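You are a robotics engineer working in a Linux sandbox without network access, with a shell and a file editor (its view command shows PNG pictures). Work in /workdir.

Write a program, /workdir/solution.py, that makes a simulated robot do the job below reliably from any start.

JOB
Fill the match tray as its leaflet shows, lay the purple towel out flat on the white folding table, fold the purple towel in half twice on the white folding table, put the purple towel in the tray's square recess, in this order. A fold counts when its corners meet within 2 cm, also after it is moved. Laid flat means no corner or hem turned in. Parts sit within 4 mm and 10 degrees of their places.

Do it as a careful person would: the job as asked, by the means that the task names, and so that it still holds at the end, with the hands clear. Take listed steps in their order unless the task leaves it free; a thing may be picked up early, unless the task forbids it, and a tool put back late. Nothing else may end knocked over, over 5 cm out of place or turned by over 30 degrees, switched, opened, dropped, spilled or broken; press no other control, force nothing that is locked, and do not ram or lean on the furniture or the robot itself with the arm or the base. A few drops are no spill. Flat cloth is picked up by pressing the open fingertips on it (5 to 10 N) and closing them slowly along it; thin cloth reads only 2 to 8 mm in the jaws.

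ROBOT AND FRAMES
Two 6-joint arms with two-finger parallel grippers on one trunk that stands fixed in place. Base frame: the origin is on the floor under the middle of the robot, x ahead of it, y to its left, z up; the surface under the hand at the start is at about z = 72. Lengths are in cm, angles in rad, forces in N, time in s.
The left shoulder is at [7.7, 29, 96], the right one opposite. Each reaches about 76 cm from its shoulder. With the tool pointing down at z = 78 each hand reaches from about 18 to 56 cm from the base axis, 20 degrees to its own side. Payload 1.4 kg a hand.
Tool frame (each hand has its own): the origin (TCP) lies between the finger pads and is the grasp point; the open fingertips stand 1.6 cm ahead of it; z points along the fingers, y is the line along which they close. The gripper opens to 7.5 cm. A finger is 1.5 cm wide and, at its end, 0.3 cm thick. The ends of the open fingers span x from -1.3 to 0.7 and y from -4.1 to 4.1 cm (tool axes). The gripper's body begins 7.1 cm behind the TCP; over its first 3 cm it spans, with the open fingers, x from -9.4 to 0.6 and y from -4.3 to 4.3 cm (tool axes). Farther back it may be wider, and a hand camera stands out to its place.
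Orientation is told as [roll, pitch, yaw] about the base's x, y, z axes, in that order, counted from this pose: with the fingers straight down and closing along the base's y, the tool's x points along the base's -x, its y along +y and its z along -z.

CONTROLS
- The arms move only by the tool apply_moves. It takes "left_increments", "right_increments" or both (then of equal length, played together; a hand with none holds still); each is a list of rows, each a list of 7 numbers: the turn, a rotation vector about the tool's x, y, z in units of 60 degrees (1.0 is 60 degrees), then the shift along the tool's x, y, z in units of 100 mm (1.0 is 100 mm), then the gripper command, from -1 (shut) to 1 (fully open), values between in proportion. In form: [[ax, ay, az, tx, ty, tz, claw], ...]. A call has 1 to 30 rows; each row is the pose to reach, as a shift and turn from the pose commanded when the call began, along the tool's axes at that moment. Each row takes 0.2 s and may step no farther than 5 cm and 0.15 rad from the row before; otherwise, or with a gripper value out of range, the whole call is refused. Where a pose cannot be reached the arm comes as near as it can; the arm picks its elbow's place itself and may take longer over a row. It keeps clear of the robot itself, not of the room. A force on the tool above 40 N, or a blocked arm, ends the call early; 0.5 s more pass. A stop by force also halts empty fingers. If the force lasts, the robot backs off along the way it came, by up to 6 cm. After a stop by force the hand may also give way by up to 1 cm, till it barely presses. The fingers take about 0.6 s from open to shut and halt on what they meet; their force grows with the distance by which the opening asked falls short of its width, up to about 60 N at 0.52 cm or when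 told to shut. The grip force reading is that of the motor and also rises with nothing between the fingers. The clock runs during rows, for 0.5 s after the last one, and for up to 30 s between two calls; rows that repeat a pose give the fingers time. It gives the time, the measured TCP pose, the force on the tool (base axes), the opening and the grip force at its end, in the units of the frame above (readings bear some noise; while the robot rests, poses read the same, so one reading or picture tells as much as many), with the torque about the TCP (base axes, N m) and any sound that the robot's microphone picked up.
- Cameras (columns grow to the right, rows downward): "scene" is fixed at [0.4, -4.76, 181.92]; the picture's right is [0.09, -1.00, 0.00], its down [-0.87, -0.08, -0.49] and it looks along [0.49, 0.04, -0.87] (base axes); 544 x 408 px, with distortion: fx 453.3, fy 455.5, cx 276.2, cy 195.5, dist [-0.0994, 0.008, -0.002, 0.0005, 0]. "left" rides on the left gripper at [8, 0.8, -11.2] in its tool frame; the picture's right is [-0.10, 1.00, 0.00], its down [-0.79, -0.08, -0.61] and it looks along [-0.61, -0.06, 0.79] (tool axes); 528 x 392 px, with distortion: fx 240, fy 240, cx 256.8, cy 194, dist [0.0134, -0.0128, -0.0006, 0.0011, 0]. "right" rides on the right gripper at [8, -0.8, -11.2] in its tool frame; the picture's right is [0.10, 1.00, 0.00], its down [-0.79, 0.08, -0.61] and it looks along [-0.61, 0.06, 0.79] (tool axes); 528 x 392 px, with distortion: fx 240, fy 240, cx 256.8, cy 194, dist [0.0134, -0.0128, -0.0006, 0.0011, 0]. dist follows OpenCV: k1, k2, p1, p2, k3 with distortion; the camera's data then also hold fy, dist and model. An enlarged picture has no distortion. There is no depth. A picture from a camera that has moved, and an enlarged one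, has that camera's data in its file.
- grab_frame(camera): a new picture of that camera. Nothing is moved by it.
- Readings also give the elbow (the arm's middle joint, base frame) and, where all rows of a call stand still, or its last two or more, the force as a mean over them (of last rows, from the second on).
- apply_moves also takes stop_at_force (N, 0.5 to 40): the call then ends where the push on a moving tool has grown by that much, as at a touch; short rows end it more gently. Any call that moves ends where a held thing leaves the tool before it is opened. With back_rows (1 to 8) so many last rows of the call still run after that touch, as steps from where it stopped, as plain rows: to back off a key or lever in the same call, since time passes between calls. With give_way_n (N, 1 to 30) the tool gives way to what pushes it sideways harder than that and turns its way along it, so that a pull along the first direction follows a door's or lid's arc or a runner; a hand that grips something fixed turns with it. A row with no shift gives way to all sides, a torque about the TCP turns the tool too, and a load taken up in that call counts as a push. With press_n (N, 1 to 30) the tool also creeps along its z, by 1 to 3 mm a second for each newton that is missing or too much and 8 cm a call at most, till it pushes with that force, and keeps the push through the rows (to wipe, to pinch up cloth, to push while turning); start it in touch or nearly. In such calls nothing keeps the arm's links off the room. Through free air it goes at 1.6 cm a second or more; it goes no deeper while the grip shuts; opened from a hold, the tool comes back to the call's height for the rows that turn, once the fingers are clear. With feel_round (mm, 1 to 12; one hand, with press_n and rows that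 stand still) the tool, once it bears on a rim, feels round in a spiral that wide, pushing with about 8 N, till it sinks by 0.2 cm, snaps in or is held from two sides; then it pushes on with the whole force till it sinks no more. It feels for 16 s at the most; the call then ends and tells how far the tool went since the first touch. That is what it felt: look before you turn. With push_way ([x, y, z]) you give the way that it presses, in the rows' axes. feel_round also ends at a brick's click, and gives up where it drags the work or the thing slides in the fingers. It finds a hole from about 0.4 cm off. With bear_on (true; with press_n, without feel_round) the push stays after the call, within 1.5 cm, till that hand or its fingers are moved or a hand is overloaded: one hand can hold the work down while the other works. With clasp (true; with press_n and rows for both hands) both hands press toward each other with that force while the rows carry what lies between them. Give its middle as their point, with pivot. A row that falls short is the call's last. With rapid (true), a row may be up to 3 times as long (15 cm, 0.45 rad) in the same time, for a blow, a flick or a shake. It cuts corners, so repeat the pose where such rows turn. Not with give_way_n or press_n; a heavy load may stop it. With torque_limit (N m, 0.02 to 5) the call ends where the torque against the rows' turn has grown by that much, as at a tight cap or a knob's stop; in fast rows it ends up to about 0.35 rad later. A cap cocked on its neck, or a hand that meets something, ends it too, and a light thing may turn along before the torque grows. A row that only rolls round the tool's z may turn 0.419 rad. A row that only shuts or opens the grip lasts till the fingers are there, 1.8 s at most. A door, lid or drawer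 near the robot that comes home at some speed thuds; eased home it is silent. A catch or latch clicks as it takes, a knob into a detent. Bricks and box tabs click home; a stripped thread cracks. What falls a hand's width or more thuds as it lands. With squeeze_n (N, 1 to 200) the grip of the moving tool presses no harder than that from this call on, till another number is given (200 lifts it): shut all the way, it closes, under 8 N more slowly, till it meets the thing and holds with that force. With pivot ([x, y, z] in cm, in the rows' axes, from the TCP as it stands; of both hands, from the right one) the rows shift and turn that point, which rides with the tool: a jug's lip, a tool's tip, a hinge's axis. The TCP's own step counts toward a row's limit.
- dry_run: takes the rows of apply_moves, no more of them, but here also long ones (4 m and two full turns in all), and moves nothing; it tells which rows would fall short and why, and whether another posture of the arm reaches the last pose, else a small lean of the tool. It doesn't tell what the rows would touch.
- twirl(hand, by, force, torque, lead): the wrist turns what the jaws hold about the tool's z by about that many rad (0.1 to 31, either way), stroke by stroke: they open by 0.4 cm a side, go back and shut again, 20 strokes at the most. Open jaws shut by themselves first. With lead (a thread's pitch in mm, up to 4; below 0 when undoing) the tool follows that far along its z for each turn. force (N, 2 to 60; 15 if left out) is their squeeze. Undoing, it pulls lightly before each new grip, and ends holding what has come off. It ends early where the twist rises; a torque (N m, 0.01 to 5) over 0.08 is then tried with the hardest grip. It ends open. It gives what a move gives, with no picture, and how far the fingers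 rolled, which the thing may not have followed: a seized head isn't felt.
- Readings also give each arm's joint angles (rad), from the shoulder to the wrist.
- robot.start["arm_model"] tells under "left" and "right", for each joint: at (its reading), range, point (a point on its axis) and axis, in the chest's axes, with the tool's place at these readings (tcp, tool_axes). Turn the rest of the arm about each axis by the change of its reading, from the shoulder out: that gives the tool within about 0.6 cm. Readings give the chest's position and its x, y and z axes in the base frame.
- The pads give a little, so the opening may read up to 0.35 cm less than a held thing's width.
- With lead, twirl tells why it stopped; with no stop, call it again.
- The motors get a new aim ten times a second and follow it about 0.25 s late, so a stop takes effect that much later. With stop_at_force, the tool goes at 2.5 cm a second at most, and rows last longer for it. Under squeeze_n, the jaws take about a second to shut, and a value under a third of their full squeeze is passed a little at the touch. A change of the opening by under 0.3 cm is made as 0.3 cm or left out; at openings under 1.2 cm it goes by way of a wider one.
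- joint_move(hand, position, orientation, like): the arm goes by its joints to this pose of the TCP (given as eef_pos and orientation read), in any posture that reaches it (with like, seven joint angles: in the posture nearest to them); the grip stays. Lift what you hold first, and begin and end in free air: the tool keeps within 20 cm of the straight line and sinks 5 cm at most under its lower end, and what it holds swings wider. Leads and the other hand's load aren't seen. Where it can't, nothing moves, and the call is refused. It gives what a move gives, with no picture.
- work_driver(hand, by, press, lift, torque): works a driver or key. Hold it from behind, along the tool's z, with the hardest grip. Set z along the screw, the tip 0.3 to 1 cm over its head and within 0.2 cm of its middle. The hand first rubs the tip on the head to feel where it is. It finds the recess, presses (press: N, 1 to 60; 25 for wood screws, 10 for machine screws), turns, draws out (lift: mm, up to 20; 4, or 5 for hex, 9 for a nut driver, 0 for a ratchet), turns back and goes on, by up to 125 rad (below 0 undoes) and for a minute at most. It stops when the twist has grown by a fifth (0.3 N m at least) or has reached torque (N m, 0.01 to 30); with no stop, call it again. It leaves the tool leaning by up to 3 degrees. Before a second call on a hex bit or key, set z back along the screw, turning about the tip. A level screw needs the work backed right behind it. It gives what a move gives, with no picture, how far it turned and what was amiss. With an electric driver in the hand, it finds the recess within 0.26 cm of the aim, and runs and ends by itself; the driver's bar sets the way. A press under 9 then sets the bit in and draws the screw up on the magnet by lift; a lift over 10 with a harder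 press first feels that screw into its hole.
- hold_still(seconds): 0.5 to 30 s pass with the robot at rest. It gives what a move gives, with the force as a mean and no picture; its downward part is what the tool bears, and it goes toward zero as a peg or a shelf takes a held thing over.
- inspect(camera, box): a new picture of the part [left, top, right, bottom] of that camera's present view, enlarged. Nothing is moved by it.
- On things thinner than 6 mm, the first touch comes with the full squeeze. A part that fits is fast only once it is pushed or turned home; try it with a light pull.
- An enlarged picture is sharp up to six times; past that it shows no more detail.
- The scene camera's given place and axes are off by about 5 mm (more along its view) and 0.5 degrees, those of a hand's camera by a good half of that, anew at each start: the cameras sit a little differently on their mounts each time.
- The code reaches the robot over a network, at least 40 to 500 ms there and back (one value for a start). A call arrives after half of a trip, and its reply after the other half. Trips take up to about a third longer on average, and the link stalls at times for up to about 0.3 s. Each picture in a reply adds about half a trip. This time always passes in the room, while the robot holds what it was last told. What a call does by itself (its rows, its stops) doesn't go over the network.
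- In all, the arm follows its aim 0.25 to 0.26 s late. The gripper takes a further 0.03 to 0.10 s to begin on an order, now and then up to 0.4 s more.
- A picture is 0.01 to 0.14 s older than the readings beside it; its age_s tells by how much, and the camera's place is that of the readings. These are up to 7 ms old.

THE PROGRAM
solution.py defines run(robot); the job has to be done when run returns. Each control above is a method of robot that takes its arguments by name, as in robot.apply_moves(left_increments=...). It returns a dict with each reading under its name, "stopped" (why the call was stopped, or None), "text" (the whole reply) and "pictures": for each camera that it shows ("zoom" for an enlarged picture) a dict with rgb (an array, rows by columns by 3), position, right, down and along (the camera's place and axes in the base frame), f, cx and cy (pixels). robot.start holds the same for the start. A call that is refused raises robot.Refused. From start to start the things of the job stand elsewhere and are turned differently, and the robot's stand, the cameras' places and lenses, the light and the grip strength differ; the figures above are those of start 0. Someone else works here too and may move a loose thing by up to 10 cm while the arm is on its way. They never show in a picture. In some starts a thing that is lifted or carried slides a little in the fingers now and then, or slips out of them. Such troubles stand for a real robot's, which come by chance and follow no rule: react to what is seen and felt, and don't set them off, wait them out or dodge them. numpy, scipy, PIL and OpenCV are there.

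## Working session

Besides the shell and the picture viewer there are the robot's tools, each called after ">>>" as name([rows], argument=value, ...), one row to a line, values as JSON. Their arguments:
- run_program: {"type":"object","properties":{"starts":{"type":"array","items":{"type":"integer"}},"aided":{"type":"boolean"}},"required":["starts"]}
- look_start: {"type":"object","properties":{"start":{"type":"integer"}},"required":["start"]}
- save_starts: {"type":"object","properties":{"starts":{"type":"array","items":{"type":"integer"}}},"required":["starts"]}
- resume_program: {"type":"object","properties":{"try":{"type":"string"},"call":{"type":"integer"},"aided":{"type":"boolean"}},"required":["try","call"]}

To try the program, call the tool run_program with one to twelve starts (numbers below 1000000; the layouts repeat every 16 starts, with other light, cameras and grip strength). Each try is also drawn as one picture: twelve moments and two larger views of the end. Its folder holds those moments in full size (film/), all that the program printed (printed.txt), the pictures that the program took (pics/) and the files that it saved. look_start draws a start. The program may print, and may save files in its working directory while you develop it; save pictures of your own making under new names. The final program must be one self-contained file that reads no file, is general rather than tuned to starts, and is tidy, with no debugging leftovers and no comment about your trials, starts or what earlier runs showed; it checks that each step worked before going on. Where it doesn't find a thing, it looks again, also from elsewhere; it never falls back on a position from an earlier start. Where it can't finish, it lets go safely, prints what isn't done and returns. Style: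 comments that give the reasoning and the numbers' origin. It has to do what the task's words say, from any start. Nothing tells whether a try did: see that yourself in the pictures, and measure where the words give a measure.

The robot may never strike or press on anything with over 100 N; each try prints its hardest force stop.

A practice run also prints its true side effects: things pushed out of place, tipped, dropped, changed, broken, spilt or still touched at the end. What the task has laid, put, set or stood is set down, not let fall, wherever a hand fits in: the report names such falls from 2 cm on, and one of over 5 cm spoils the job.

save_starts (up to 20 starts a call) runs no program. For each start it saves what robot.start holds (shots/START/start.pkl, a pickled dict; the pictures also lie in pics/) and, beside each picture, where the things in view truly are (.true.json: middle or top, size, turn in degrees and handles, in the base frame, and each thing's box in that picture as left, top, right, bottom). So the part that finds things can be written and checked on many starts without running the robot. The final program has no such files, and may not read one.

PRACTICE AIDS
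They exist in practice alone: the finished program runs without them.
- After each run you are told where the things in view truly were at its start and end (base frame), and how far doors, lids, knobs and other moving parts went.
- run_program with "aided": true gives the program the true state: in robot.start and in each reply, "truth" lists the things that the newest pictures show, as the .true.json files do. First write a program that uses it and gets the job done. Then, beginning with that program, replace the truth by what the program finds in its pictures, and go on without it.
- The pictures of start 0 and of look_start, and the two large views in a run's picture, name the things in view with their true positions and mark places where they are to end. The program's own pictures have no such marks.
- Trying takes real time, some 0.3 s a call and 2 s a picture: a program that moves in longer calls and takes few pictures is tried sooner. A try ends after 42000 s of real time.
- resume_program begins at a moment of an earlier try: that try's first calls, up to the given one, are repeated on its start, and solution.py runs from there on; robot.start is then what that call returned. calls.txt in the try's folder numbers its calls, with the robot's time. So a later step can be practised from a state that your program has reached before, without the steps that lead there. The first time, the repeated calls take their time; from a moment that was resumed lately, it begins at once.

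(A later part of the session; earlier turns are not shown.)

```bash
cd /workdir; ls; wc -l src/*.py; cat build.sh; cat tmp/v1.py; cat tmp/ed.py
```

```text
__pycache__
build.sh
clean_v1.py
pics
runs
shots
solution.py
src
src_bak_ctx12
src_bak_ctx13
src_bak_ctx14a
src_bak_ctx15
src_bak_ctx16
src_bak_ctx17
src_bak_ctx18
start0
tmp
   227 src/10_base.py
   331 src/20_rig.py
   363 src/30_tray.py
   206 src/40_parts.py
   568 src/50_fill.py
   149 src/60_outline.py
   343 src/70_cloth.py
   503 src/80_towel.py
    34 src/90_main.py
   111 src/base.py
    46 src/dev.py
    90 src/dev2.py
  2971 total
#!/bin/bash
# usage: build.sh files...
cat "$@" > /workdir/solution.py
ORDER=(144,147,148,149,150,152,154,156,157,158,159,160)
K=ORDER.index(START) if START in ORDER else 0
GATHER,DRAG=(0.0,0.8)[K%2],(2.0,3.2)[K//2%2]
CAP=900
_init8=Towel.__init__
def _i8(self,table):
    log('VARIANT',GATHER,DRAG);_init8(self,table)
Towel.__init__=_i8
def sub(path,old,new,count=1):
    path='/workdir/src/'+path;s=open(path).read()
    assert old in s,(path,old[:60])
    open(path,'w').write(s.replace(old,new) if count==0 else s.replace(old,new,count))
def between(path,a,b,new):
    path='/workdir/src/'+path;s=open(path).read();i=s.index(a);j=s.index(b,i) if b else len(s)
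    open(path,'w').write(s[:i]+new+s[j:])
B,R,T,P,F,C,M,DV='10_base.py','20_rig.py','30_tray.py','40_parts.py','50_fill.py','60_cloth.py','90_main.py','dev2.py'
```

```bash
cd /workdir; cat runs/046_start147/printed.txt | tail -40; echo ------; cat runs/046_start156/printed.txt | tail -40; echo; tail -30 runs/046_start147/dev.txt; echo -----; tail -30 runs/046_start156/dev.txt
```

```text
Stopped, because the pick is not in its place. Not done: fill the tray, lay the towel flat, fold it in half, fold it in half again, put it in the recess.
maxH 22.81 max3 22.81
------
Stopped, because the yellow ball is not in its place. Not done: fill the tray, lay the towel flat, fold it in half, fold it in half again, put it in the recess.
maxH 21.22 max3 21.22

[ 288.9 1017 p43] seat_in_pocket False foot z 0.082 F [-0.2 -1.1  2.2]
[ 290.8 1026 p44] fit q 0.856 dc [-0.09  0.16  0.14] dR [-0.45  0.01 -0.09]
[ 292.6 1036 p45] fit q 0.822 dc [0.3  0.12 0.19] dR [-0.41 -0.1  -0.16]
[ 292.6 1036 p45] sight_seat foot off [-0.46 -0.53  1.5 ] true [-0.41 -0.51  1.47] lean [9.42 9.43]
[ 299.8 1076 p45] seat_in_pocket False foot z 0.09 F [-1.5 -1.1  3.7]
[ 301.9 1089 p46] fit q 0.858 dc [0.01 0.16 0.13] dR [-0.41  0.   -0.02]
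[ 303.8 1097 p47] fit q 0.865 dc [0.26 0.04 0.18] dR [-0.33 -0.18 -0.12]
[ 303.8 1097 p47] sight_seat foot off [ 0.61 -0.17  1.63] true [ 0.69 -0.11  1.67] lean [9.4  9.46]
[ 316.1 1158 p47] seat_in_pocket True foot z -1.457 F [0.  0.1 5. ]
[ 318.8 1172 p48] fit q 0.833 dc [ 0.08 -0.01 -0.02] dR [-0.21 -0.13  0.19]
[ 318.8 1172 p48] check_seated True true off [-0.1 -0.1  0. ] 0
[ 318.8 1173 p48] plan pick cost 1.735 right take yaw/tilt 90.0 8.0 seat put -59.997 8.0
[ 323.6 1187 p49]    pfit pick q 0.379 d [-0.1   0.77  0.1 ]
[ 323.6 1189 p50]    pfit pick q 0.23 d [ 0.03  0.29 -0.34]
[ 323.6 1190 p50] close_look False [22.69  0.37 72.79] vs truth [ 0.09  2.97 -1.31]
[ 323.6 1190 p50] take_part None gap 3.25
[ 323.6 1190 p50] plan_standing pick [22.69  0.37 72.79] [-0.46 -0.89 -0.  ] None
[ 323.6 1190 p50] plan shaper cost 0.433 right take yaw/tilt 60.0 15.0 seat put 15.003 15.0
[ 329.5 1206 p51]    pfit shaper q 0.935 d [ 0.32  0.68 -0.87]
[ 329.5 1209 p52]    pfit shaper q 0.919 d [ 0.13  0.32 -0.4 ]
[ 329.5 1209 p52] close_look True [36.1  11.65 73.5 ] vs truth [-0.5  -0.25  0.  ]
[ 334.9 1227 p52] take_part [0.12 0.   1.75] gap 2.69
[ 339.0 1245 p53] fit q 1.0 dc [-0.2   0.04  0.  ] dR [-0.43 -0.13 -0.02]
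[ 341.1 1255 p54] fit q 0.838 dc [ 0.2  -0.1   0.11] dR [-0.09 -0.18  0.02]
[ 341.1 1255 p54] sight_seat foot off [-0.14 -0.34  1.44] true [ 0.26 -0.19  1.44] lean [13.16  3.48]
[ 353.7 1319 p54] seat_in_pocket True foot z -1.462 F [ 0.6 -0.8  5.6]
[ 356.2 1331 p55] fit q 1.0 dc [ 0.06 -0.15  0.19] dR [-0.04  0.41  0.27]
[ 356.2 1331 p55] check_seated True true off [-0.1  0.1  0. ] 0
[ 356.2 1331 p55] plan_standing pick [22.69  0.37 72.79] [-0.46 -0.89 -0.  ] None
[ 361.8 1345 p56] FINAL CORNERS open 0.39 top 77.4 [[48.2, 9.1, 72.3], [53.5, 2.0, 72.3], [57.9, 1.8, 72.6], [60.2, 23.8, 72.8]] maxH 22.81 max3 22.81
-----
[  16.5   64 p5] fit q 0.995 dc [0.91 1.88 0.52] dR [-0.59  0.97 -0.86]
[  18.6   73 p6] fit q 0.876 dc [0.63 3.09 0.15] dR [-1.01  0.45 -0.78]
[  20.8   80 p7] fit q 0.88 dc [0.8  2.27 0.46] dR [-0.43  0.8  -1.1 ]
[  35.3  126 p8] fingertips right [ 0.1   0.28 -0.14  0.27]
[  39.4  142 p9] fit q 1.0 dc [-0.33  0.39  0.18] dR [-0.   -0.74 -1.49]
[  42.0  151 p10] fit q 0.997 dc [-0.7  -0.83 -0.03] dR [ 1.16 -0.88  0.36]
[  45.4  163 p11] fit q 0.997 dc [-1.43 -0.36  0.11] dR [ 0.79 -1.66  1.58]
[  45.4  163 p11] adjust tray [ 34.44 -40.06   0.  ] 0.186 (array([ 0.17,  1.12,  0.39, -0.64, -1.21, -0.24]), array([ 2.26,  0.27, -0.1 ]), array([  7.97,   0.81, -11.26])) (array([-0.06,  1.17,  0.41, -1.04,  0.31,  2.75]), array([ 2.08, -0.26, -0.06]), array([  8.57,  -0.77, -11.37]))
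[  45.4  163 p11] fit q 0.976 dc [-0.47  0.49  1.01] dR [-0.35 -0.06  0.49]
[  55.0  195 p14] search [('white ball', np.float64(0.76), 0.3), ('red ball', np.float64(0.94), 0.3), ('yellow ball', np.float64(0.92), 0.4), ('blue chalk', np.float64(0.8), 0.3), ('green chalk', np.float64(0.81), 0.2), ('timer', np.float64(0.9), 0.2), ('pick', np.float64(0.71), 0.1), ('shaper', np.float64(0.9), 0.5)]
[  55.0  195 p14] plan white ball cost 0.709 right take yaw/tilt -30.0 8.0 seat put 0.186 8.0
[  59.2  207 p15]    pfit white ball q 0.812 d [-0.    0.   -0.04]
[  59.2  210 p16]    pfit white ball q 0.917 d [ 0.04  0.01 -0.05]
[  59.2  210 p16] close_look True [ 44.06 -18.7   75.02] vs truth [ 0.06 -0.2  -0.08]
[  65.4  237 p16] take_part [-0.25 -0.    0.53] gap 6.06
[  68.0  248 p17] fit q 1.0 dc [-0.05  0.04  0.04] dR [-0.1   0.29 -0.05]
[  73.0  268 p18] fit q 0.992 dc [ 0.1  -0.05  0.01] dR [-0.1   0.29 -0.13]
[  73.0  268 p18]    pfit white ball q 0.792 d [ 0.04  0.01 -0.05]
[  73.0  268 p18] check_seated True true off [ 0.    0.   -0.05] 43
[  73.0  269 p18] plan red ball cost 1.652 right take yaw/tilt 33.963 -32.751 seat put -59.767 8.0
[  77.0  281 p19]    pfit red ball q 0.812 d [-0.05  0.02 -0.18]
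[  77.0  283 p20]    pfit red ball q 0.854 d [ 0.24 -0.06  0.47]
[  77.0  283 p20] close_look True [ 19.3  -15.51  75.55] vs truth [-0.4   0.09 -0.25]
[  84.5  308 p20] take_part [-0.19 -0.    0.64] gap 6.06
[  90.7  335 p21] fit q 1.0 dc [0.25 0.13 0.02] dR [-0.06  0.2   0.13]
[  95.7  355 p22] fit q 0.992 dc [ 0.07 -0.13 -0.  ] dR [ 0.    0.13 -0.23]
[  95.7  355 p22]    pfit red ball q 0.854 d [ 0.06 -0.05 -0.17]
[  95.7  355 p22] check_seated True true off [ 0.    0.   -0.05] 29
[  95.7  358 p22] plan fmt error TypeError("'NoneType' object is not subscriptable")
[ 100.8  371 p23] FINAL CORNERS open 0.36 top 77.2 [[47.9, -12.4, 72.4], [52.5, -21.3, 72.5], [57.7, -19.5, 72.3], [57.6, -0.7, 72.8]] maxH 21.22 max3 21.22
```

```bash
cd /workdir; cat src/50_fill.py
```

```text
# ------------------------------------------------------------------------------------- what stands on the table

# The robot's own shelf, measured in side views, and the 7 mm that the robot keeps from it.
SHELF = np.array([[-9.0, -46.0, 80.8], [16.7, 46.0, 88.9]])
LEAFLET = 28.0      # the leaflet's foot lies this far along the tray from its middle, and it leans away from there


@functools.cache
def gripper_points(arm, opening):
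    """Points all over the outside of the fingers, the gripper's body, the wrist and the camera, in the tool's axes."""
    points = []
    for z in np.arange(TIP, FINGER[-1, 0], -0.75):
        low, high, thick = (np.interp(-z, -FINGER[:, 0], FINGER[:, i]) for i in (1, 2, 3))
        points += [(x, sign * (opening / 2 + y), z) for x in np.linspace(low, high, 2 + int((high - low) / 1.5))
                   for y in (0, thick) for sign in (-1, 1)]
    points += itertools.product(np.linspace(-9.4, 0.7, 5), np.linspace(-5, 5, 5), (-6.5, -9.0))
    points += [(-4.4 + 3.6 * d[0], 3.6 * d[1], z) for d in ring(np.zeros(3), 1, 8)[0] for z in (-12, -16, -20)]
    points += [(x, 0, -11.8) for x in (1, 3, 5)]
    points += itertools.product((7.2, 10.4), np.sign(arm.eye[1]) * 0.8 + np.array([-1.6, 1.6]), (-10.5, -13.7))
    return np.array(points)


def outside_box(points, low, high):
    return np.linalg.norm(np.maximum(np.maximum(low - points, points - high), 0), axis=-1)


class Table:
    """The tray, the parts and the towel, as last seen."""

    def __init__(self, rig, tray):
        self.rig, self.tray, self.first_tray = rig, tray, tray
        self.parts = [Part(name) for name in KINDS]
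        self.towel = np.zeros((0, 2))
        self.chart = self.room = None

    def holds(self, place):
        """Whether a place is in front of the robot and of the leaflet, not far from the tray and within reach."""
        u, v, _ = self.first_tray.local(place)
        return (place[0] > 12 and u < LEAFLET and abs(v) < 62
                and min(norm((place - shoulder)[:2]) for shoulder in SHOULDER.values()) < 72)

    def covered(self, view, parts, margin=0.25):
        """Where the robot or one of these parts covers a picture."""
        mask = view.hidden.copy()
        for part in parts:
            if part.centre is not None:
                mask |= hull_mask(view, part.contour(view, part.centre, part.axes), margin)
        return mask

    def note(self, view):
        """Takes in where a picture shows the parts that are not in the tray yet."""
        corners = self.tray.corners()
        tray = hull_mask(view, np.r_[corners, corners - 1.8 * UP], 0.7)
        for part in sorted(self.parts, key=lambda part: not (part.ball and part.colour)):
            if part.seated:
                continue
            # A sliver of a ball has the colour of the pick or the shaper; wood and felt have those of three parts.
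            others = [other for other in self.parts if other is not part and (other.seated or other.ball and other.colour)]
            blocked = self.covered(view, others, 0.5)
            if part.name in ('green chalk', 'timer', 'shaper'):
                blocked |= tray
            for likeness, centre, axes in sorted(part.sightings(view, blocked), key=lambda seen: -seen[0]):
                if likeness > 0.45 and self.holds(centre) and all(norm(centre - no) > 1.5 for no in part.refuted):
                    same = part.centre is not None and norm(centre - part.centre) < 3
                    if likeness > min(part.likeness - 0.1 * same, 0.7):
                        part.centre, part.axes, part.likeness = centre, axes, likeness
                    break

    def overview(self):
        """Parks the arms and takes in the table from the scene camera, with the towel and the bare ground."""
        rig = self.rig
        area = np.array([self.tray.point(u, v, TABLE) for u in (-20, LEAFLET) for v in (10, 52)])
        rig.park(*rig.arms.values(), clear=area)
        whole = rig.look()
        self.chart, self.room = bare_table(whole)
        self.towel = self.chart.xy[::3, ::3][self.chart.draw(whole, purple(whole), TABLE + 1.5)[::3, ::3] > 0.5]
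        self.note(rig.look(None, area, 2.0))
        return whole

    def search(self, wanted):
        """Looks from one place after another until all the wanted parts have been seen clearly."""
        def found():
            return all(part.likeness > 0.6 for part in wanted)

        whole = self.overview()
        if not found():
            self.note(whole)
        for u, v in (-9, 25), (10, 25), (-9, 43), (12, 43), (-5, 0), (10, 0), (0, 62):
            views = self.views_of(self.tray.point(u, v, TABLE))
            while not found() and (view := next(views, None)):
                self.note(view)

    def lookout(self, arm, target, distance, plumb=False):
        """The pose from which a hand's camera shows a place, or None: upright, or with plumb, looking straight down."""
        choices = ([(turn, tilt) for tilt in (-17, -9, 0, 8) for turn in (0, 30, -30, 60, -60, 90, -90)] if plumb else
                   itertools.product((0, 30, -30), (0, 8, 15, 25, 35, -10)))
        poses = (vantage(arm, target, heading(target - SHOULDER[arm.side]) + turn * DEG, tilt * DEG, distance)
                 for turn, tilt in choices)
        return next(((p, R) for p, R in poses if arm.slack(p, R) > 0.1 and p[0] > 22 and p[2] > 84
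                     and (p + R @ arm.eye)[2] > 94 and self.clearance(p + gripper_points(arm, OPEN) @ R.T) > 3), None)

    def views_of(self, target, distance=34, margin=None, plumb=False):
        """Yields a picture of a place from each hand that can get one, the nearer arm first."""
        for arm in sorted(self.rig.arms.values(), key=lambda arm: norm(target - SHOULDER[arm.side])):
            pose = self.lookout(arm, target, distance, plumb)
            if pose:
                self.rig.go(arm, *pose, OPEN)
                yield self.rig.look(arm, margin and [target], margin)

    def clearance(self, points, skip=None, ground=True):
        """How near some points come to the parts (but skip), the shelf, the leaflet and, with ground, tray and table."""
        u, v, z = self.first_tray.local(points).T
        gaps = [outside_box(points, *SHELF), np.maximum(LEAFLET + 0.6 * (z - TABLE) - u, abs(v - 10) - 24)]
        if ground:
            half = np.array([*TRAY_HALF, 0])
            gaps += [z - TABLE - 0.3, outside_box(self.tray.local(points), -half, half + TRAY_TOP * UP)]
        for part in self.parts:
            if part is not skip and part.centre is not None:
                own = (points - part.centre) @ part.axes
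                if part.ball:
                    gaps.append(np.linalg.norm(own, axis=1) - BALL)
                else:
                    beside = np.hypot(own[:, 0], own[:, 1]) - part.half * (1.3 if part.square else 1)
                    gaps.append(np.hypot(np.maximum(beside, 0), np.maximum(abs(own[:, 2]) - part.height / 2, 0)))
        return min(gap.min() for gap in gaps)

    def measure_tray(self, view, carried=(), reaches=(0.6, 0.35, 0.2, 0.12)):
        """Fits the tray in a hand's picture, leaving out what the parts hide. Returns the fitted view, or None."""
        view = copy.copy(view)
        view.hidden = self.covered(view, [part for part in self.parts if part.seated] + list(carried), 0.35)
        fitted, quality = self.tray.fit(view, 0.006, 0.4, reaches)
        return fitted if quality > 0.55 else None

    def update_tray(self, arm, carried=()):
        """Finds the tray again from above, also if it has been moved; the parts in it go along."""
        for attempt in range(3):
            view = self.rig.look(arm)
            fitted = self.measure_tray(view, carried, (1.0, 0.6, 0.35, 0.2))
            tray = self.tray.as_seen(view, fitted) if fitted else Tray.spot(self.rig.look() if attempt else view, self.tray)
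            if tray:
                self.tray = tray
                for part in self.parts:
                    if part.seated:
                        part.centre, part.axes = part.seat(tray), tray.axes
            if fitted:
                return
        raise Trouble('the tray could not be found again')


# ---------------------------------------------------------------------------------------------- filling the tray

TILTS = (-38, -30, -20, -10, 0, 8, 15, 22, 28, 34)    # degrees
LEAN = 14 * DEG     # a part goes into its pocket leaning so, which puts its low edge 4 to 8 mm ahead of the high one
SQUEEZE = 30.0      # N; some ten times a ball's weight, and gentle enough for the chalk's card box


def width_in(part, axes, R):
    """How wide a part is between the jaws."""
    return 2 * part.half * (abs(R[:, 1] @ axes[:, :2]).sum() if part.square else 1)


def jaws_for(part, axes, R):
    """The opening that takes a part in with 8 mm to spare on each side."""
    return min(OPEN, width_in(part, axes, R) + 1.6)


def hand_for(part, centre, R):
    """Where the TCP must be to hold an upright part or a ball with its middle there."""
    if part.ball:
        return centre - R @ [-0.3, 0, 0.5]
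    # The fingertips take the top 1.2 to 2.2 cm only, so that they stay above the tray when the part is down in it.
    depth = min(part.height - 2.05, 1.6)
    return centre + (part.height / 2 - depth) * UP - R @ [0, 0, 1.2]


def hover_for(part, R):
    """The step from a grasp up to where the hand waits and looks, with the fingertips 2 cm over the part."""
    return (6.5 if part.ball else 4.0) * way_up(R)


def best_lean(table, arm, part, seat, R, body):
    """The side toward which a held part can best lean as it enters its pocket, as (room, slack, direction).

    It leans along the jaws, where its place in the hand is least well known; chalk leans onto a corner.
    """
    options, foot = [], at(seat, TRAY_FLOOR)
    for turn in (45, -45, 135, -135) if part.square else (0, 180):
        low = toward(hand_yaw(R) + turn * DEG)
        lean, p = rot(LEAN * np.cross(UP, low)), hand_for(part, seat, R)
        options.append((table.clearance(at(seat, TRAY_TOP - 0.4) + (p + body @ R.T - foot) @ lean.T, part, False),
                        arm.slack(at(seat, TRAY_TOP) + lean @ (p - foot), lean @ R), low))
    return max(options, key=lambda option: min(option[0], 1.1, 6 * option[1] - 0.1) + 0.3 * R[:, 2] @ option[2])


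def attitudes(part, centre, axes, askew):
    """The hand's axes that could hold a part, as (extra cost, tilt, axes). With askew, chalk is taken by its edges too."""
    for turn, tilt in itertools.product(range(0, 360, 15), TILTS):
        R = attitude(heading(axes[:, 0]) + turn * DEG, tilt * DEG)
        if not part.square or turn % 90 == 0:
            yield 0.0, tilt, R
        elif askew:
            yield 1.5, tilt, R
        if part.ball and centre[0] < 26 and tilt in (-20, 0, 15, 28):
            for lean in 15, 27, 39:     # a ball near the shelf is also taken with the hand leaning out
                yield lean / 80, tilt, rot([0, lean * DEG, 0]) @ R


def stances(table, arm, part, centre, axes, seating=False, askew=False):
    """The ways in which an arm can hold a part at a place, as (cost, tilt, axes of the hand), the best first."""
    radial, result = heading(centre - SHOULDER[arm.side]), []
    for cost, tilt, R in attitudes(part, centre, axes, askew):
        p, hover = hand_for(part, centre, R), hover_for(part, R)
        slack = min(arm.slack(p, R), arm.slack(p + hover, R))
        if slack < 0.04:
            continue
        shape = gripper_points(arm, round(jaws_for(part, axes, R) - 0.7 * seating, 1))
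        body = p + shape @ R.T
        room = min(table.clearance(body, part, not seating), table.clearance(np.r_[body + hover / 2, body + hover], part))
        if seating and not part.ball:
            room, slack = map(min, (room, slack), best_lean(table, arm, part, centre, R, shape))
        if room < 0.25 or slack < 0.04:
            continue
        sight = np.linspace(centre, p + R @ arm.eye + (0 if seating else hover), 12)[2:]
        towel = np.linalg.norm(table.towel[:, None] - body[shape[:, 2] > 0, :2], axis=-1).min(initial=9)
        result.append((cost + 0.035 * abs(tilt - 10) + 0.08 * seating * max(0, tilt - 20)
                       + 0.25 * abs(wrap(heading(-R[:, 0]) - radial))
                       + 4 * max(0, 0.3 - slack) + 2 * max(0, 1.1 - room) + 0.4 * max(0, 2.5 - towel)
                       + 0.6 * max(0, 1.3 - table.clearance(sight, part, False)), tilt, R))
    return sorted(result, key=lambda stance: stance[0])


def best_move(table, part, start, goal, seating):
    """The cheapest way to carry a part from start to goal, each (middle, axes).

    An upright part must keep its lean in the jaws, so the hand needs the same tilt at both ends.
    Returns (cost, arm, axes of the hand at the start, axes of the hand at the goal), or None.
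    """
    options = []
    for arm in table.rig.arms.values():
        puts = stances(table, arm, part, *goal, seating)
        takes = stances(table, arm, part, *start, askew=not seating) if puts else []
        for tilt in TILTS:
            take = next((stance for stance in takes if stance[1] == tilt), None)
            put = next((stance for stance in puts if part.ball or stance[1] == tilt), None)
            if take and put:
                options.append((take[0] + put[0], arm, take[2], put[2]))
    return min(options, key=lambda option: option[0], default=None)


def free_places(table, part):
    """Places on the bare table where a part could stand, those on its way to its seat first."""
    seat = part.seat(table.tray)
    places = [at(xy, TABLE + part.height / 2) for xy in table.chart.xy[::6, ::6][table.room[::6, ::6] > 3.5]]
    places = [place for place in places if table.holds(place) and place[0] > 27 and table.tray.local(place)[1] > 15
              and table.clearance(place[None], part, False) > 5]
    return sorted(places, key=lambda place: max(norm(place - seat), norm(place - part.centre)) + place[0] / 2)


def plan(table, part):
    """How to take a part to its seat, or else to a free place from which that can be done.

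    Returns (cost, arm, axes of the hand at the start, axes of the hand at the goal, the free place or None), or None.
    """
    start, seat = (part.centre, part.axes), (part.seat(table.tray), table.tray.axes)
    direct = best_move(table, part, start, seat, True)
    options = [(*direct, None)] if direct else []
    if direct and (direct[0] < 3.5 or part.ball):
        return options[0]
    for place in free_places(table, part)[:24:4]:
        goal = place, rot([0, 0, heading(place - SHOULDER['right'])])
        first = best_move(table, part, start, goal, False)
        onward = first and best_move(table, part, goal, seat, True)
        if onward:
            options.append((first[0] + onward[0] + 1, *first[1:], place))
        if len(options) >= 3:
            break
    return min(options, key=lambda option: option[0], default=None)


def close_look(table, arm, part):
    """Measures a part twice from the hand that hovers over it. Returns whether it lies still, where it was expected."""
    def fit(view, guess):
        level = TABLE + part.height / 2
        centre, axes, quality = part.fit(view, at(guess, level), part.axes, [1, 1, 0.4 if part.ball else 0.25],
                                         [0, 0, 0.3 * part.square], (0.9, 0.5, 0.25, 0.12))
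        # A ball may lie 7 mm higher, on its rest. The others' height is better known than their size tells it.
        return centre if part.ball else view.on_plane(view.project(centre), level), axes, quality

    expected, part.likeness = part.centre, 0.0
    whole = table.rig.look(arm)
    table.note(whole)
    if norm((part.centre - expected)[:2]) > 1.8:
        return False
    first = fit(whole, part.centre)[0]
    near = table.rig.look(arm, [first], part.height / 2 + 2.0)
    centre, axes, quality = fit(near, first)
    if quality < 0.45 and not (part.ball or part.square):   # a standing part fits by half or more, a fallen one by a third
        *pose, better = part.fallen(near)
        if better > max(0.3, quality + 0.1):
            (part.centre, part.axes), part.likeness = pose, 0.9
            return False
    if quality < (0.25 if part.likeness > 0.45 else 0.5):
        part.refuted.append(expected)
        part.centre, part.likeness = None, 0.0
        return False
    part.centre, part.axes, part.likeness = centre, axes, 0.9
    return norm((centre - first)[:2]) < 0.8


def take_part(table, arm, part, R):
    """Picks a part up. Returns its pose in the tool's axes, or None if it has to be looked for again."""
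    rig, hover, opening, before = table.rig, hover_for(part, R), jaws_for(part, part.axes, R), part.axes
    if rig.go(arm, hand_for(part, part.centre, R) + hover, R, opening) or not close_look(table, arm, part):
        return None
    if part.square:
        turn = wrap(heading(part.axes[:, 0]) - heading(before[:, 0]), math.pi / 2)
        if abs(turn) > 12 * DEG:
            return None
        R = rot([0, 0, turn]) @ R
    p = hand_for(part, part.centre, R)
    if rig.move({arm: arm.path((p + 0.7 * hover, R), (p, R), step=1.3, rows=2)}):
        return None
    rig.settle(arm, p, R)
    p, R, _ = arm.pose
    hold = (part.centre - p) @ R * [1, 0, 1], R.T @ part.axes
    rig.grip({arm: 0.0}, 2, squeeze_n=SQUEEZE)
    if not holding(arm, part) or rig.move({arm: arm.path((p + 0.4 * hover, R), step=1.0)}) or not holding(arm, part):
        let_go(rig, arm, opening, hover)
        return None
    return hold


def holding(arm, part):
    """Whether the jaws are as far apart as the part is wide; the pads give by up to 3.5 mm."""
    return 2 * part.half - 0.5 < arm.gap < 2 * part.half * (1.42 if part.square else 1) + 0.3


def let_go(rig, arm, opening, step):
    rig.grip({arm: opening})
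    p, R, _ = arm.pose
    rig.move({arm: arm.path((p + step, R), step=1.6)})
    rig.renew(arm)


def upright(part, hold, R, axes):
    """The tool's axes, turned a little so that the held part stands upright and, if square, square to these axes."""
    if part.ball:
        return R
    R = rot(np.cross(R @ hold[1][:, 2], UP)) @ R
    if part.square:
        R = rot([0, 0, wrap(heading(axes[:, 0]) - heading(R @ hold[1][:, 0]), math.pi / 2)]) @ R
    return R


def sight_seat(table, arm, part, hold):
    """Where a held part's pocket is, as this hand sees it in one enlarged picture: its mouth and its axes."""
    mouth = at(part.seat(table.tray), TRAY_TOP)
    p, R, _ = arm.pose
    part.centre, part.axes = p + R @ hold[0], R @ hold[1]
    view = table.rig.look(arm, [mouth, part.centre], 5.0)
    fitted = table.measure_tray(view, [part]) or view
    # The part too was placed by where its ray met a level plane, so an error in the hand's height cancels.
    return view.on_plane(fitted.project(mouth), TRAY_TOP), view.R @ fitted.R.T @ table.tray.axes


def seat_ball(table, arm, part, hold, R):
    """Lowers a ball into its hole, where it has 2 cm of room and centres itself. Returns whether it got there."""
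    p = part.seat(table.tray) - R @ hold[0]
    return not table.rig.move({arm: arm.path((p + 2 * UP, R), step=2.0) + glide((p + 2 * UP, R, 0), (p, R, 0), 0.5)})


def seat_in_pocket(table, arm, part, hold, R, miss):
    """Puts a held part into its pocket; miss (cm) shifts the first touch. Returns whether it reached the floor.

    A pocket is only 1 mm wider on each side, less than the joints' friction lets the arm aim. So the part leans, dips
    its low edge in well clear of the wall, is pushed against that wall, which lines it up, and is righted as it sinks.
    The pushes are 2 to 4 N: more than the joints' friction, less than what would slide the tray.
    """
    rig = table.rig
    mouth, axes = at(part.seat(table.tray), TRAY_TOP), table.tray.axes
    low = best_lean(table, arm, part, part.seat(table.tray), R, gripper_points(arm, arm.gap + 0.9))[2]
    aside, foot = np.cross(UP, low), hold[0] - part.height / 2 * hold[1][:, 2]
    start = (miss[0] - 0.65) * low + miss[1] * aside

    def pose(place, lean):
        """The tool's pose with the middle of the part's foot at that place."""
        leaning = rot(lean * aside) @ upright(part, hold, R, axes)
        return place - leaning @ foot, leaning

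    def where():
        return arm.pose[0] + arm.pose[1] @ foot

    def push(step, lean, *forces):
        """Moves the foot on by a step, if nothing holds it, with these forces (toward the low side, aside, down)."""
        goal = pose(where() + step, lean)
        rig.move({arm: arm.path(*[arm.pushing(*goal, np.array([low, aside, -UP]).T @ force) for force in forces],
                                step=0.6, rows=2)}, touching=True)
        return where()[2] - TRAY_TOP

    if rig.move({arm: arm.path(pose(mouth + start + 1.5 * UP, LEAN), step=1.6, rows=2)}):
        return False
    mouth, axes = sight_seat(table, arm, part, hold)
    rig.move({arm: arm.path(pose(mouth + start + 0.8 * UP, LEAN), pose(mouth + start + 0.1 * UP, LEAN), step=0.4, rows=2)},
             touching=True)
    touch = where()[2] - TRAY_TOP
    for _ in range(3):
        before, touch = touch, push(-0.1 * UP, LEAN, (0, 0, 1.5))
        if touch > before - 0.2:
            break
    push(0.5 * low, LEAN, (1.0, 0, 2.5), (2.5, 0, 2.5))
    if (where() - mouth) @ low < 0:     # friction has held it short of the wall
        push(0.3 * low, LEAN, (3.5, 0, 1.5))
    push(0.2 * low, LEAN, (2.5, 2, 2.5), (2.5, -2, 2.5), (2.5, 0, 2.5))
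    if norm((where() - mouth)[:2]) > 1.1:
        return False
    height = push(-0.3 * UP, 0.0, (1.5, 0, 3))
    for _ in range(3):
        before = height
        if height > TRAY_FLOOR - TRAY_TOP + 0.15:
            height = push(-0.2 * UP, 0.0, (0, 2, 3.5), (-2, 0, 3.5), (0, -2, 3.5), (2, 0, 3.5), (0, 0, 4))
        if height > before - 0.15:
            break
    # The floor is 1.4 cm under the rim. A part that has slid in the jaws still shows that drop after its first touch;
    # but so does one that has turned in them, and a picture has to tell which it is.
    seated = height < -0.9 or height < touch - 1.05 and check_seated(table, rig.look(arm, [mouth], 6.0), part)
    if seated:
        push(0 * UP, 0.0, (0, 0, 1))
    return seated


def check_seated(table, view, part):
    """Whether a picture shows a part in its seat. In a pocket, a part that leans or stands proud shows its top elsewhere."""
    part.centre, part.axes = part.seat(table.tray), table.tray.axes
    fitted = table.measure_tray(view, [part]) or view
    fitted.hidden = view.hidden
    if part.ball:
        centre, _, quality = part.fit(fitted, part.centre, part.axes, [0.5, 0.5, 0.05], [0, 0, 0], (0.5, 0.3, 0.15))
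        part.seated = quality > 0.35 and norm((centre - part.centre)[:2]) < 0.6
    else:
        half, _, height, _ = part.prisms[0]
        top = at(part.centre, TRAY_FLOOR + height)
        rim = oblong(top, (half, half), 0.25, table.tray.yaw) if part.square else ring(top, half, 36)
        shift, quality = fit_edges(lambda x: (fitted, [rim[0] + at(x, 0), *rim[1:]]), np.zeros(2), np.full(2, 0.3),
                                   (0.25, 0.15, 0.1), lambda inner, outer, _: np.linalg.norm(inner - outer, axis=-1))
        coloured = sample(part.tint(view), fitted.project(ring(top, 0.7 * half, 12)[0])).mean() > 0.5
        part.seated = coloured and quality > 0.33 and norm(shift) < 0.35
    return part.seated


def set_down(table, arm, part, hold, centre, R):
    """Stands a held part on the table."""
    rig = table.rig
    R = upright(part, hold, R, R @ hold[1])
    p = centre - R @ hold[0]
    rig.go(arm, p + 2 * UP, R)
    rig.move({arm: arm.path((p - 0.1 * UP, R), step=0.5)}, touching=True)
    part.centre, part.axes = arm.pose[0] + arm.pose[1] @ hold[0], rot([0, 0, heading(R @ hold[1][:, 0])])
    let_go(rig, arm, min(OPEN, arm.gap + 1.4), hover_for(part, R))


def plan_standing(table, part):
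    """How to stand a fallen part up again: (arm, the hand's pose to take it, its pose to set it down), or None.

    The hand takes it across, near its top, and tilts as far as the table allows at both ends, by 80 degrees or more.
    Where no arm can do that, the part is first laid down with its top toward the robot.
    """
    def roomy(arm, p, R):
        shape = gripper_points(arm, 2 * part.half + 1.6)
        body = p + shape @ R.T
        return (min(arm.slack(p, R), arm.slack(p + hover_for(part, R), R)) > 0.03
                and min(table.clearance(body, part, False), table.clearance(body[shape[:, 2] < -4], part) - 0.5) > 0.4)

    # Each move is the hand's tilt before and after, in degrees, and whether it heads for the part's top (1) or foot.
    moves = (45, -39, -1), (-30, 50, 1), (8, 8, 1), (8, 8, -1), (22, 22, 1), (22, 22, -1)
    tops = (part.axes[:, 2], -part.axes[:, 2])[:1 + (part.name == 'timer')]    # the timer may stand on either end
    places = sorted(free_places(table, part)[:120], key=lambda place: -min(7, sample(table.room, table.chart.pixels(place))))
    for (tilt, after, sense), arm, top in itertools.product(moves, table.rig.arms.values(), tops):
        R = attitude(heading(sense * top), tilt * DEG)
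        p = at(part.centre + (part.height / 2 - 1.3) * top, TABLE + 0.1) - R @ pad(R)
        for place, turn in itertools.product(places[::3] if roomy(arm, p, R) else [], range(0, 360, 15)):
            last = attitude(turn * DEG, after * DEG)
            goal = (at(place, part.centre[2]) if tilt == after else place) - last @ R.T @ (part.centre - p)
            if (tilt != after or sense * math.cos(turn * DEG) < -0.2) and roomy(arm, goal, last):
                return arm, (p, R), (goal, last)
    return None


def stand_up(table, part, arm, take, put):
    """Carries out such a plan. Fingers and part touch the table lightly, which also rights the part by the last degrees."""
    def visit(p, R, opening):
        hover = hover_for(part, R)
        rig.move({arm: arm.path((p + 0.3 * hover, R), step=1.3)})
        rig.settle(arm, p + 0.3 * hover, R)
        rig.move({arm: arm.path((p, R), arm.pushing(p, R, -1.5 * UP), step=0.4, rows=2)}, touching=True)
        rig.grip({arm: opening}, 2, squeeze_n=SQUEEZE)
        rig.move({arm: arm.path((p + hover, R), step=1.0)}, touching=True)

    rig, wide = table.rig, 2 * part.half + 1.6
    if not rig.go(arm, take[0] + hover_for(part, take[1]), take[1], wide):
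        visit(*take, 0.0)
        rig.go(arm, put[0] + hover_for(part, put[1]), put[1])
        if holding(arm, part):
            visit(*put, wide)
    part.centre, part.likeness = None, 0.0


def fetch(table, part):
    """One attempt to bring a part nearer to its seat. Returns False if there is none to make."""
    for _ in range(2):
        if part.centre is None:
            table.search([part])
        if part.centre is None:
            part.refuted.clear()
    if part.centre is None:
        return False
    if part.axes[2, 2] < 0.5:
        move = plan_standing(table, part)
        if move:
            stand_up(table, part, *move)
    elif move := plan(table, part):
        carry_part(table, part, *move[1:])
    return bool(move)


def carry_part(table, part, arm, R_take, R_put, place):
    """Picks a part up and seats it or, given a place, stands it there. One that won't go in is put back."""
    rig = table.rig
    hold = take_part(table, arm, part, R_take)
    if hold is None:
        return
    if place is not None:
        set_down(table, arm, part, hold, place, R_put)
        return
    origin = part.centre
    try:
        for miss in (0, 0), (-0.5, 0.25), (0.45, -0.25), (0, 0):
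            rig.go(arm, at(hand_for(part, part.seat(table.tray), R_put), 85.0), R_put)
            if not holding(arm, part):
                break
            p, R, _ = arm.pose
            part.centre, part.axes = p + R @ hold[0], R @ hold[1]
            table.update_tray(arm, [part])
            if seat_ball(table, arm, part, hold, R_put) if part.ball else seat_in_pocket(table, arm, part, hold, R_put, miss):
                let_go(rig, arm, min(OPEN, arm.gap + 1.0), 1.2 * hover_for(part, R_put))
                seat = part.seat(table.tray)
                for view in itertools.chain([rig.look(arm, [seat], 6.0)], table.views_of(seat, 30, 12)):
                    if check_seated(table, view, part):
                        break
                break
    finally:
        if arm.opening == 0 and holding(arm, part):
            set_down(table, arm, part, hold, origin, R_take)
        elif not part.seated:
            part.centre, part.likeness = None, 0.0


def fill_tray(table):
    """Goes through the leaflet's steps. Within a step, a part that its neighbour shuts in waits for that neighbour."""
    table.search(table.parts)
    for step in table.parts[:3], table.parts[3:5], table.parts[5:]:
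        for _ in range(5 * len(step)):
            if not any(fetch(table, part) for part in step if not part.seated):
                break
        for part in step:
            if not part.seated:
                raise Trouble(f'the {part.name} is not in its place')
```

```bash
cd /workdir; grep -n "search\|pick" runs/046_start147/dev.txt | head -30; grep -n "search\|pick" runs/045_start147/dev.txt | head; ls runs/046_start147 runs/046_start156; cat runs/046_start156/calls.txt | tail -25
```

```text
12:[  55.6  180 p13] search [('white ball', np.float64(0.72), 0.1), ('red ball', np.float64(0.96), 0.7), ('yellow ball', np.float64(0.91), 0.4), ('blue chalk', np.float64(0.89), 0.2), ('green chalk', np.float64(0.81), 0.2), ('timer', np.float64(0.72), 0.6), ('pick', np.float64(0.88), 0.2), ('shaper', np.float64(0.89), 0.2)]
91:[ 318.8 1173 p48] plan pick cost 1.735 right take yaw/tilt 90.0 8.0 seat put -59.997 8.0
92:[ 323.6 1187 p49]    pfit pick q 0.379 d [-0.1   0.77  0.1 ]
93:[ 323.6 1189 p50]    pfit pick q 0.23 d [ 0.03  0.29 -0.34]
96:[ 323.6 1190 p50] plan_standing pick [22.69  0.37 72.79] [-0.46 -0.89 -0.  ] None
108:[ 356.2 1331 p55] plan_standing pick [22.69  0.37 72.79] [-0.46 -0.89 -0.  ] None
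runs/046_start147:
calls.txt
dev.txt
film
film.png
pics
printed.txt
solution.py
v

runs/046_start156:
calls.txt
dev.txt
film
film.png
pics
printed.txt
solution.py
v
38 64.2 s apply_moves
39 65.4 s apply_moves
40 68.0 s apply_moves
41 68.1 s grab_frame
42 70.4 s apply_moves
43 71.4 s apply_moves
44 73.0 s apply_moves
45 73.0 s inspect
46 77.0 s apply_moves
47 77.1 s grab_frame
48 77.4 s inspect
49 79.5 s apply_moves
50 80.5 s apply_moves
51 81.5 s apply_moves
52 83.1 s apply_moves
53 84.5 s apply_moves
54 89.1 s apply_moves
55 90.7 s apply_moves
56 90.8 s grab_frame
57 93.1 s apply_moves
58 94.0 s apply_moves
59 95.7 s apply_moves
60 95.7 s inspect
61 100.8 s apply_moves
62 100.9 s grab_framegrep: runs/045_start147/dev.txt: No such file or directory
```

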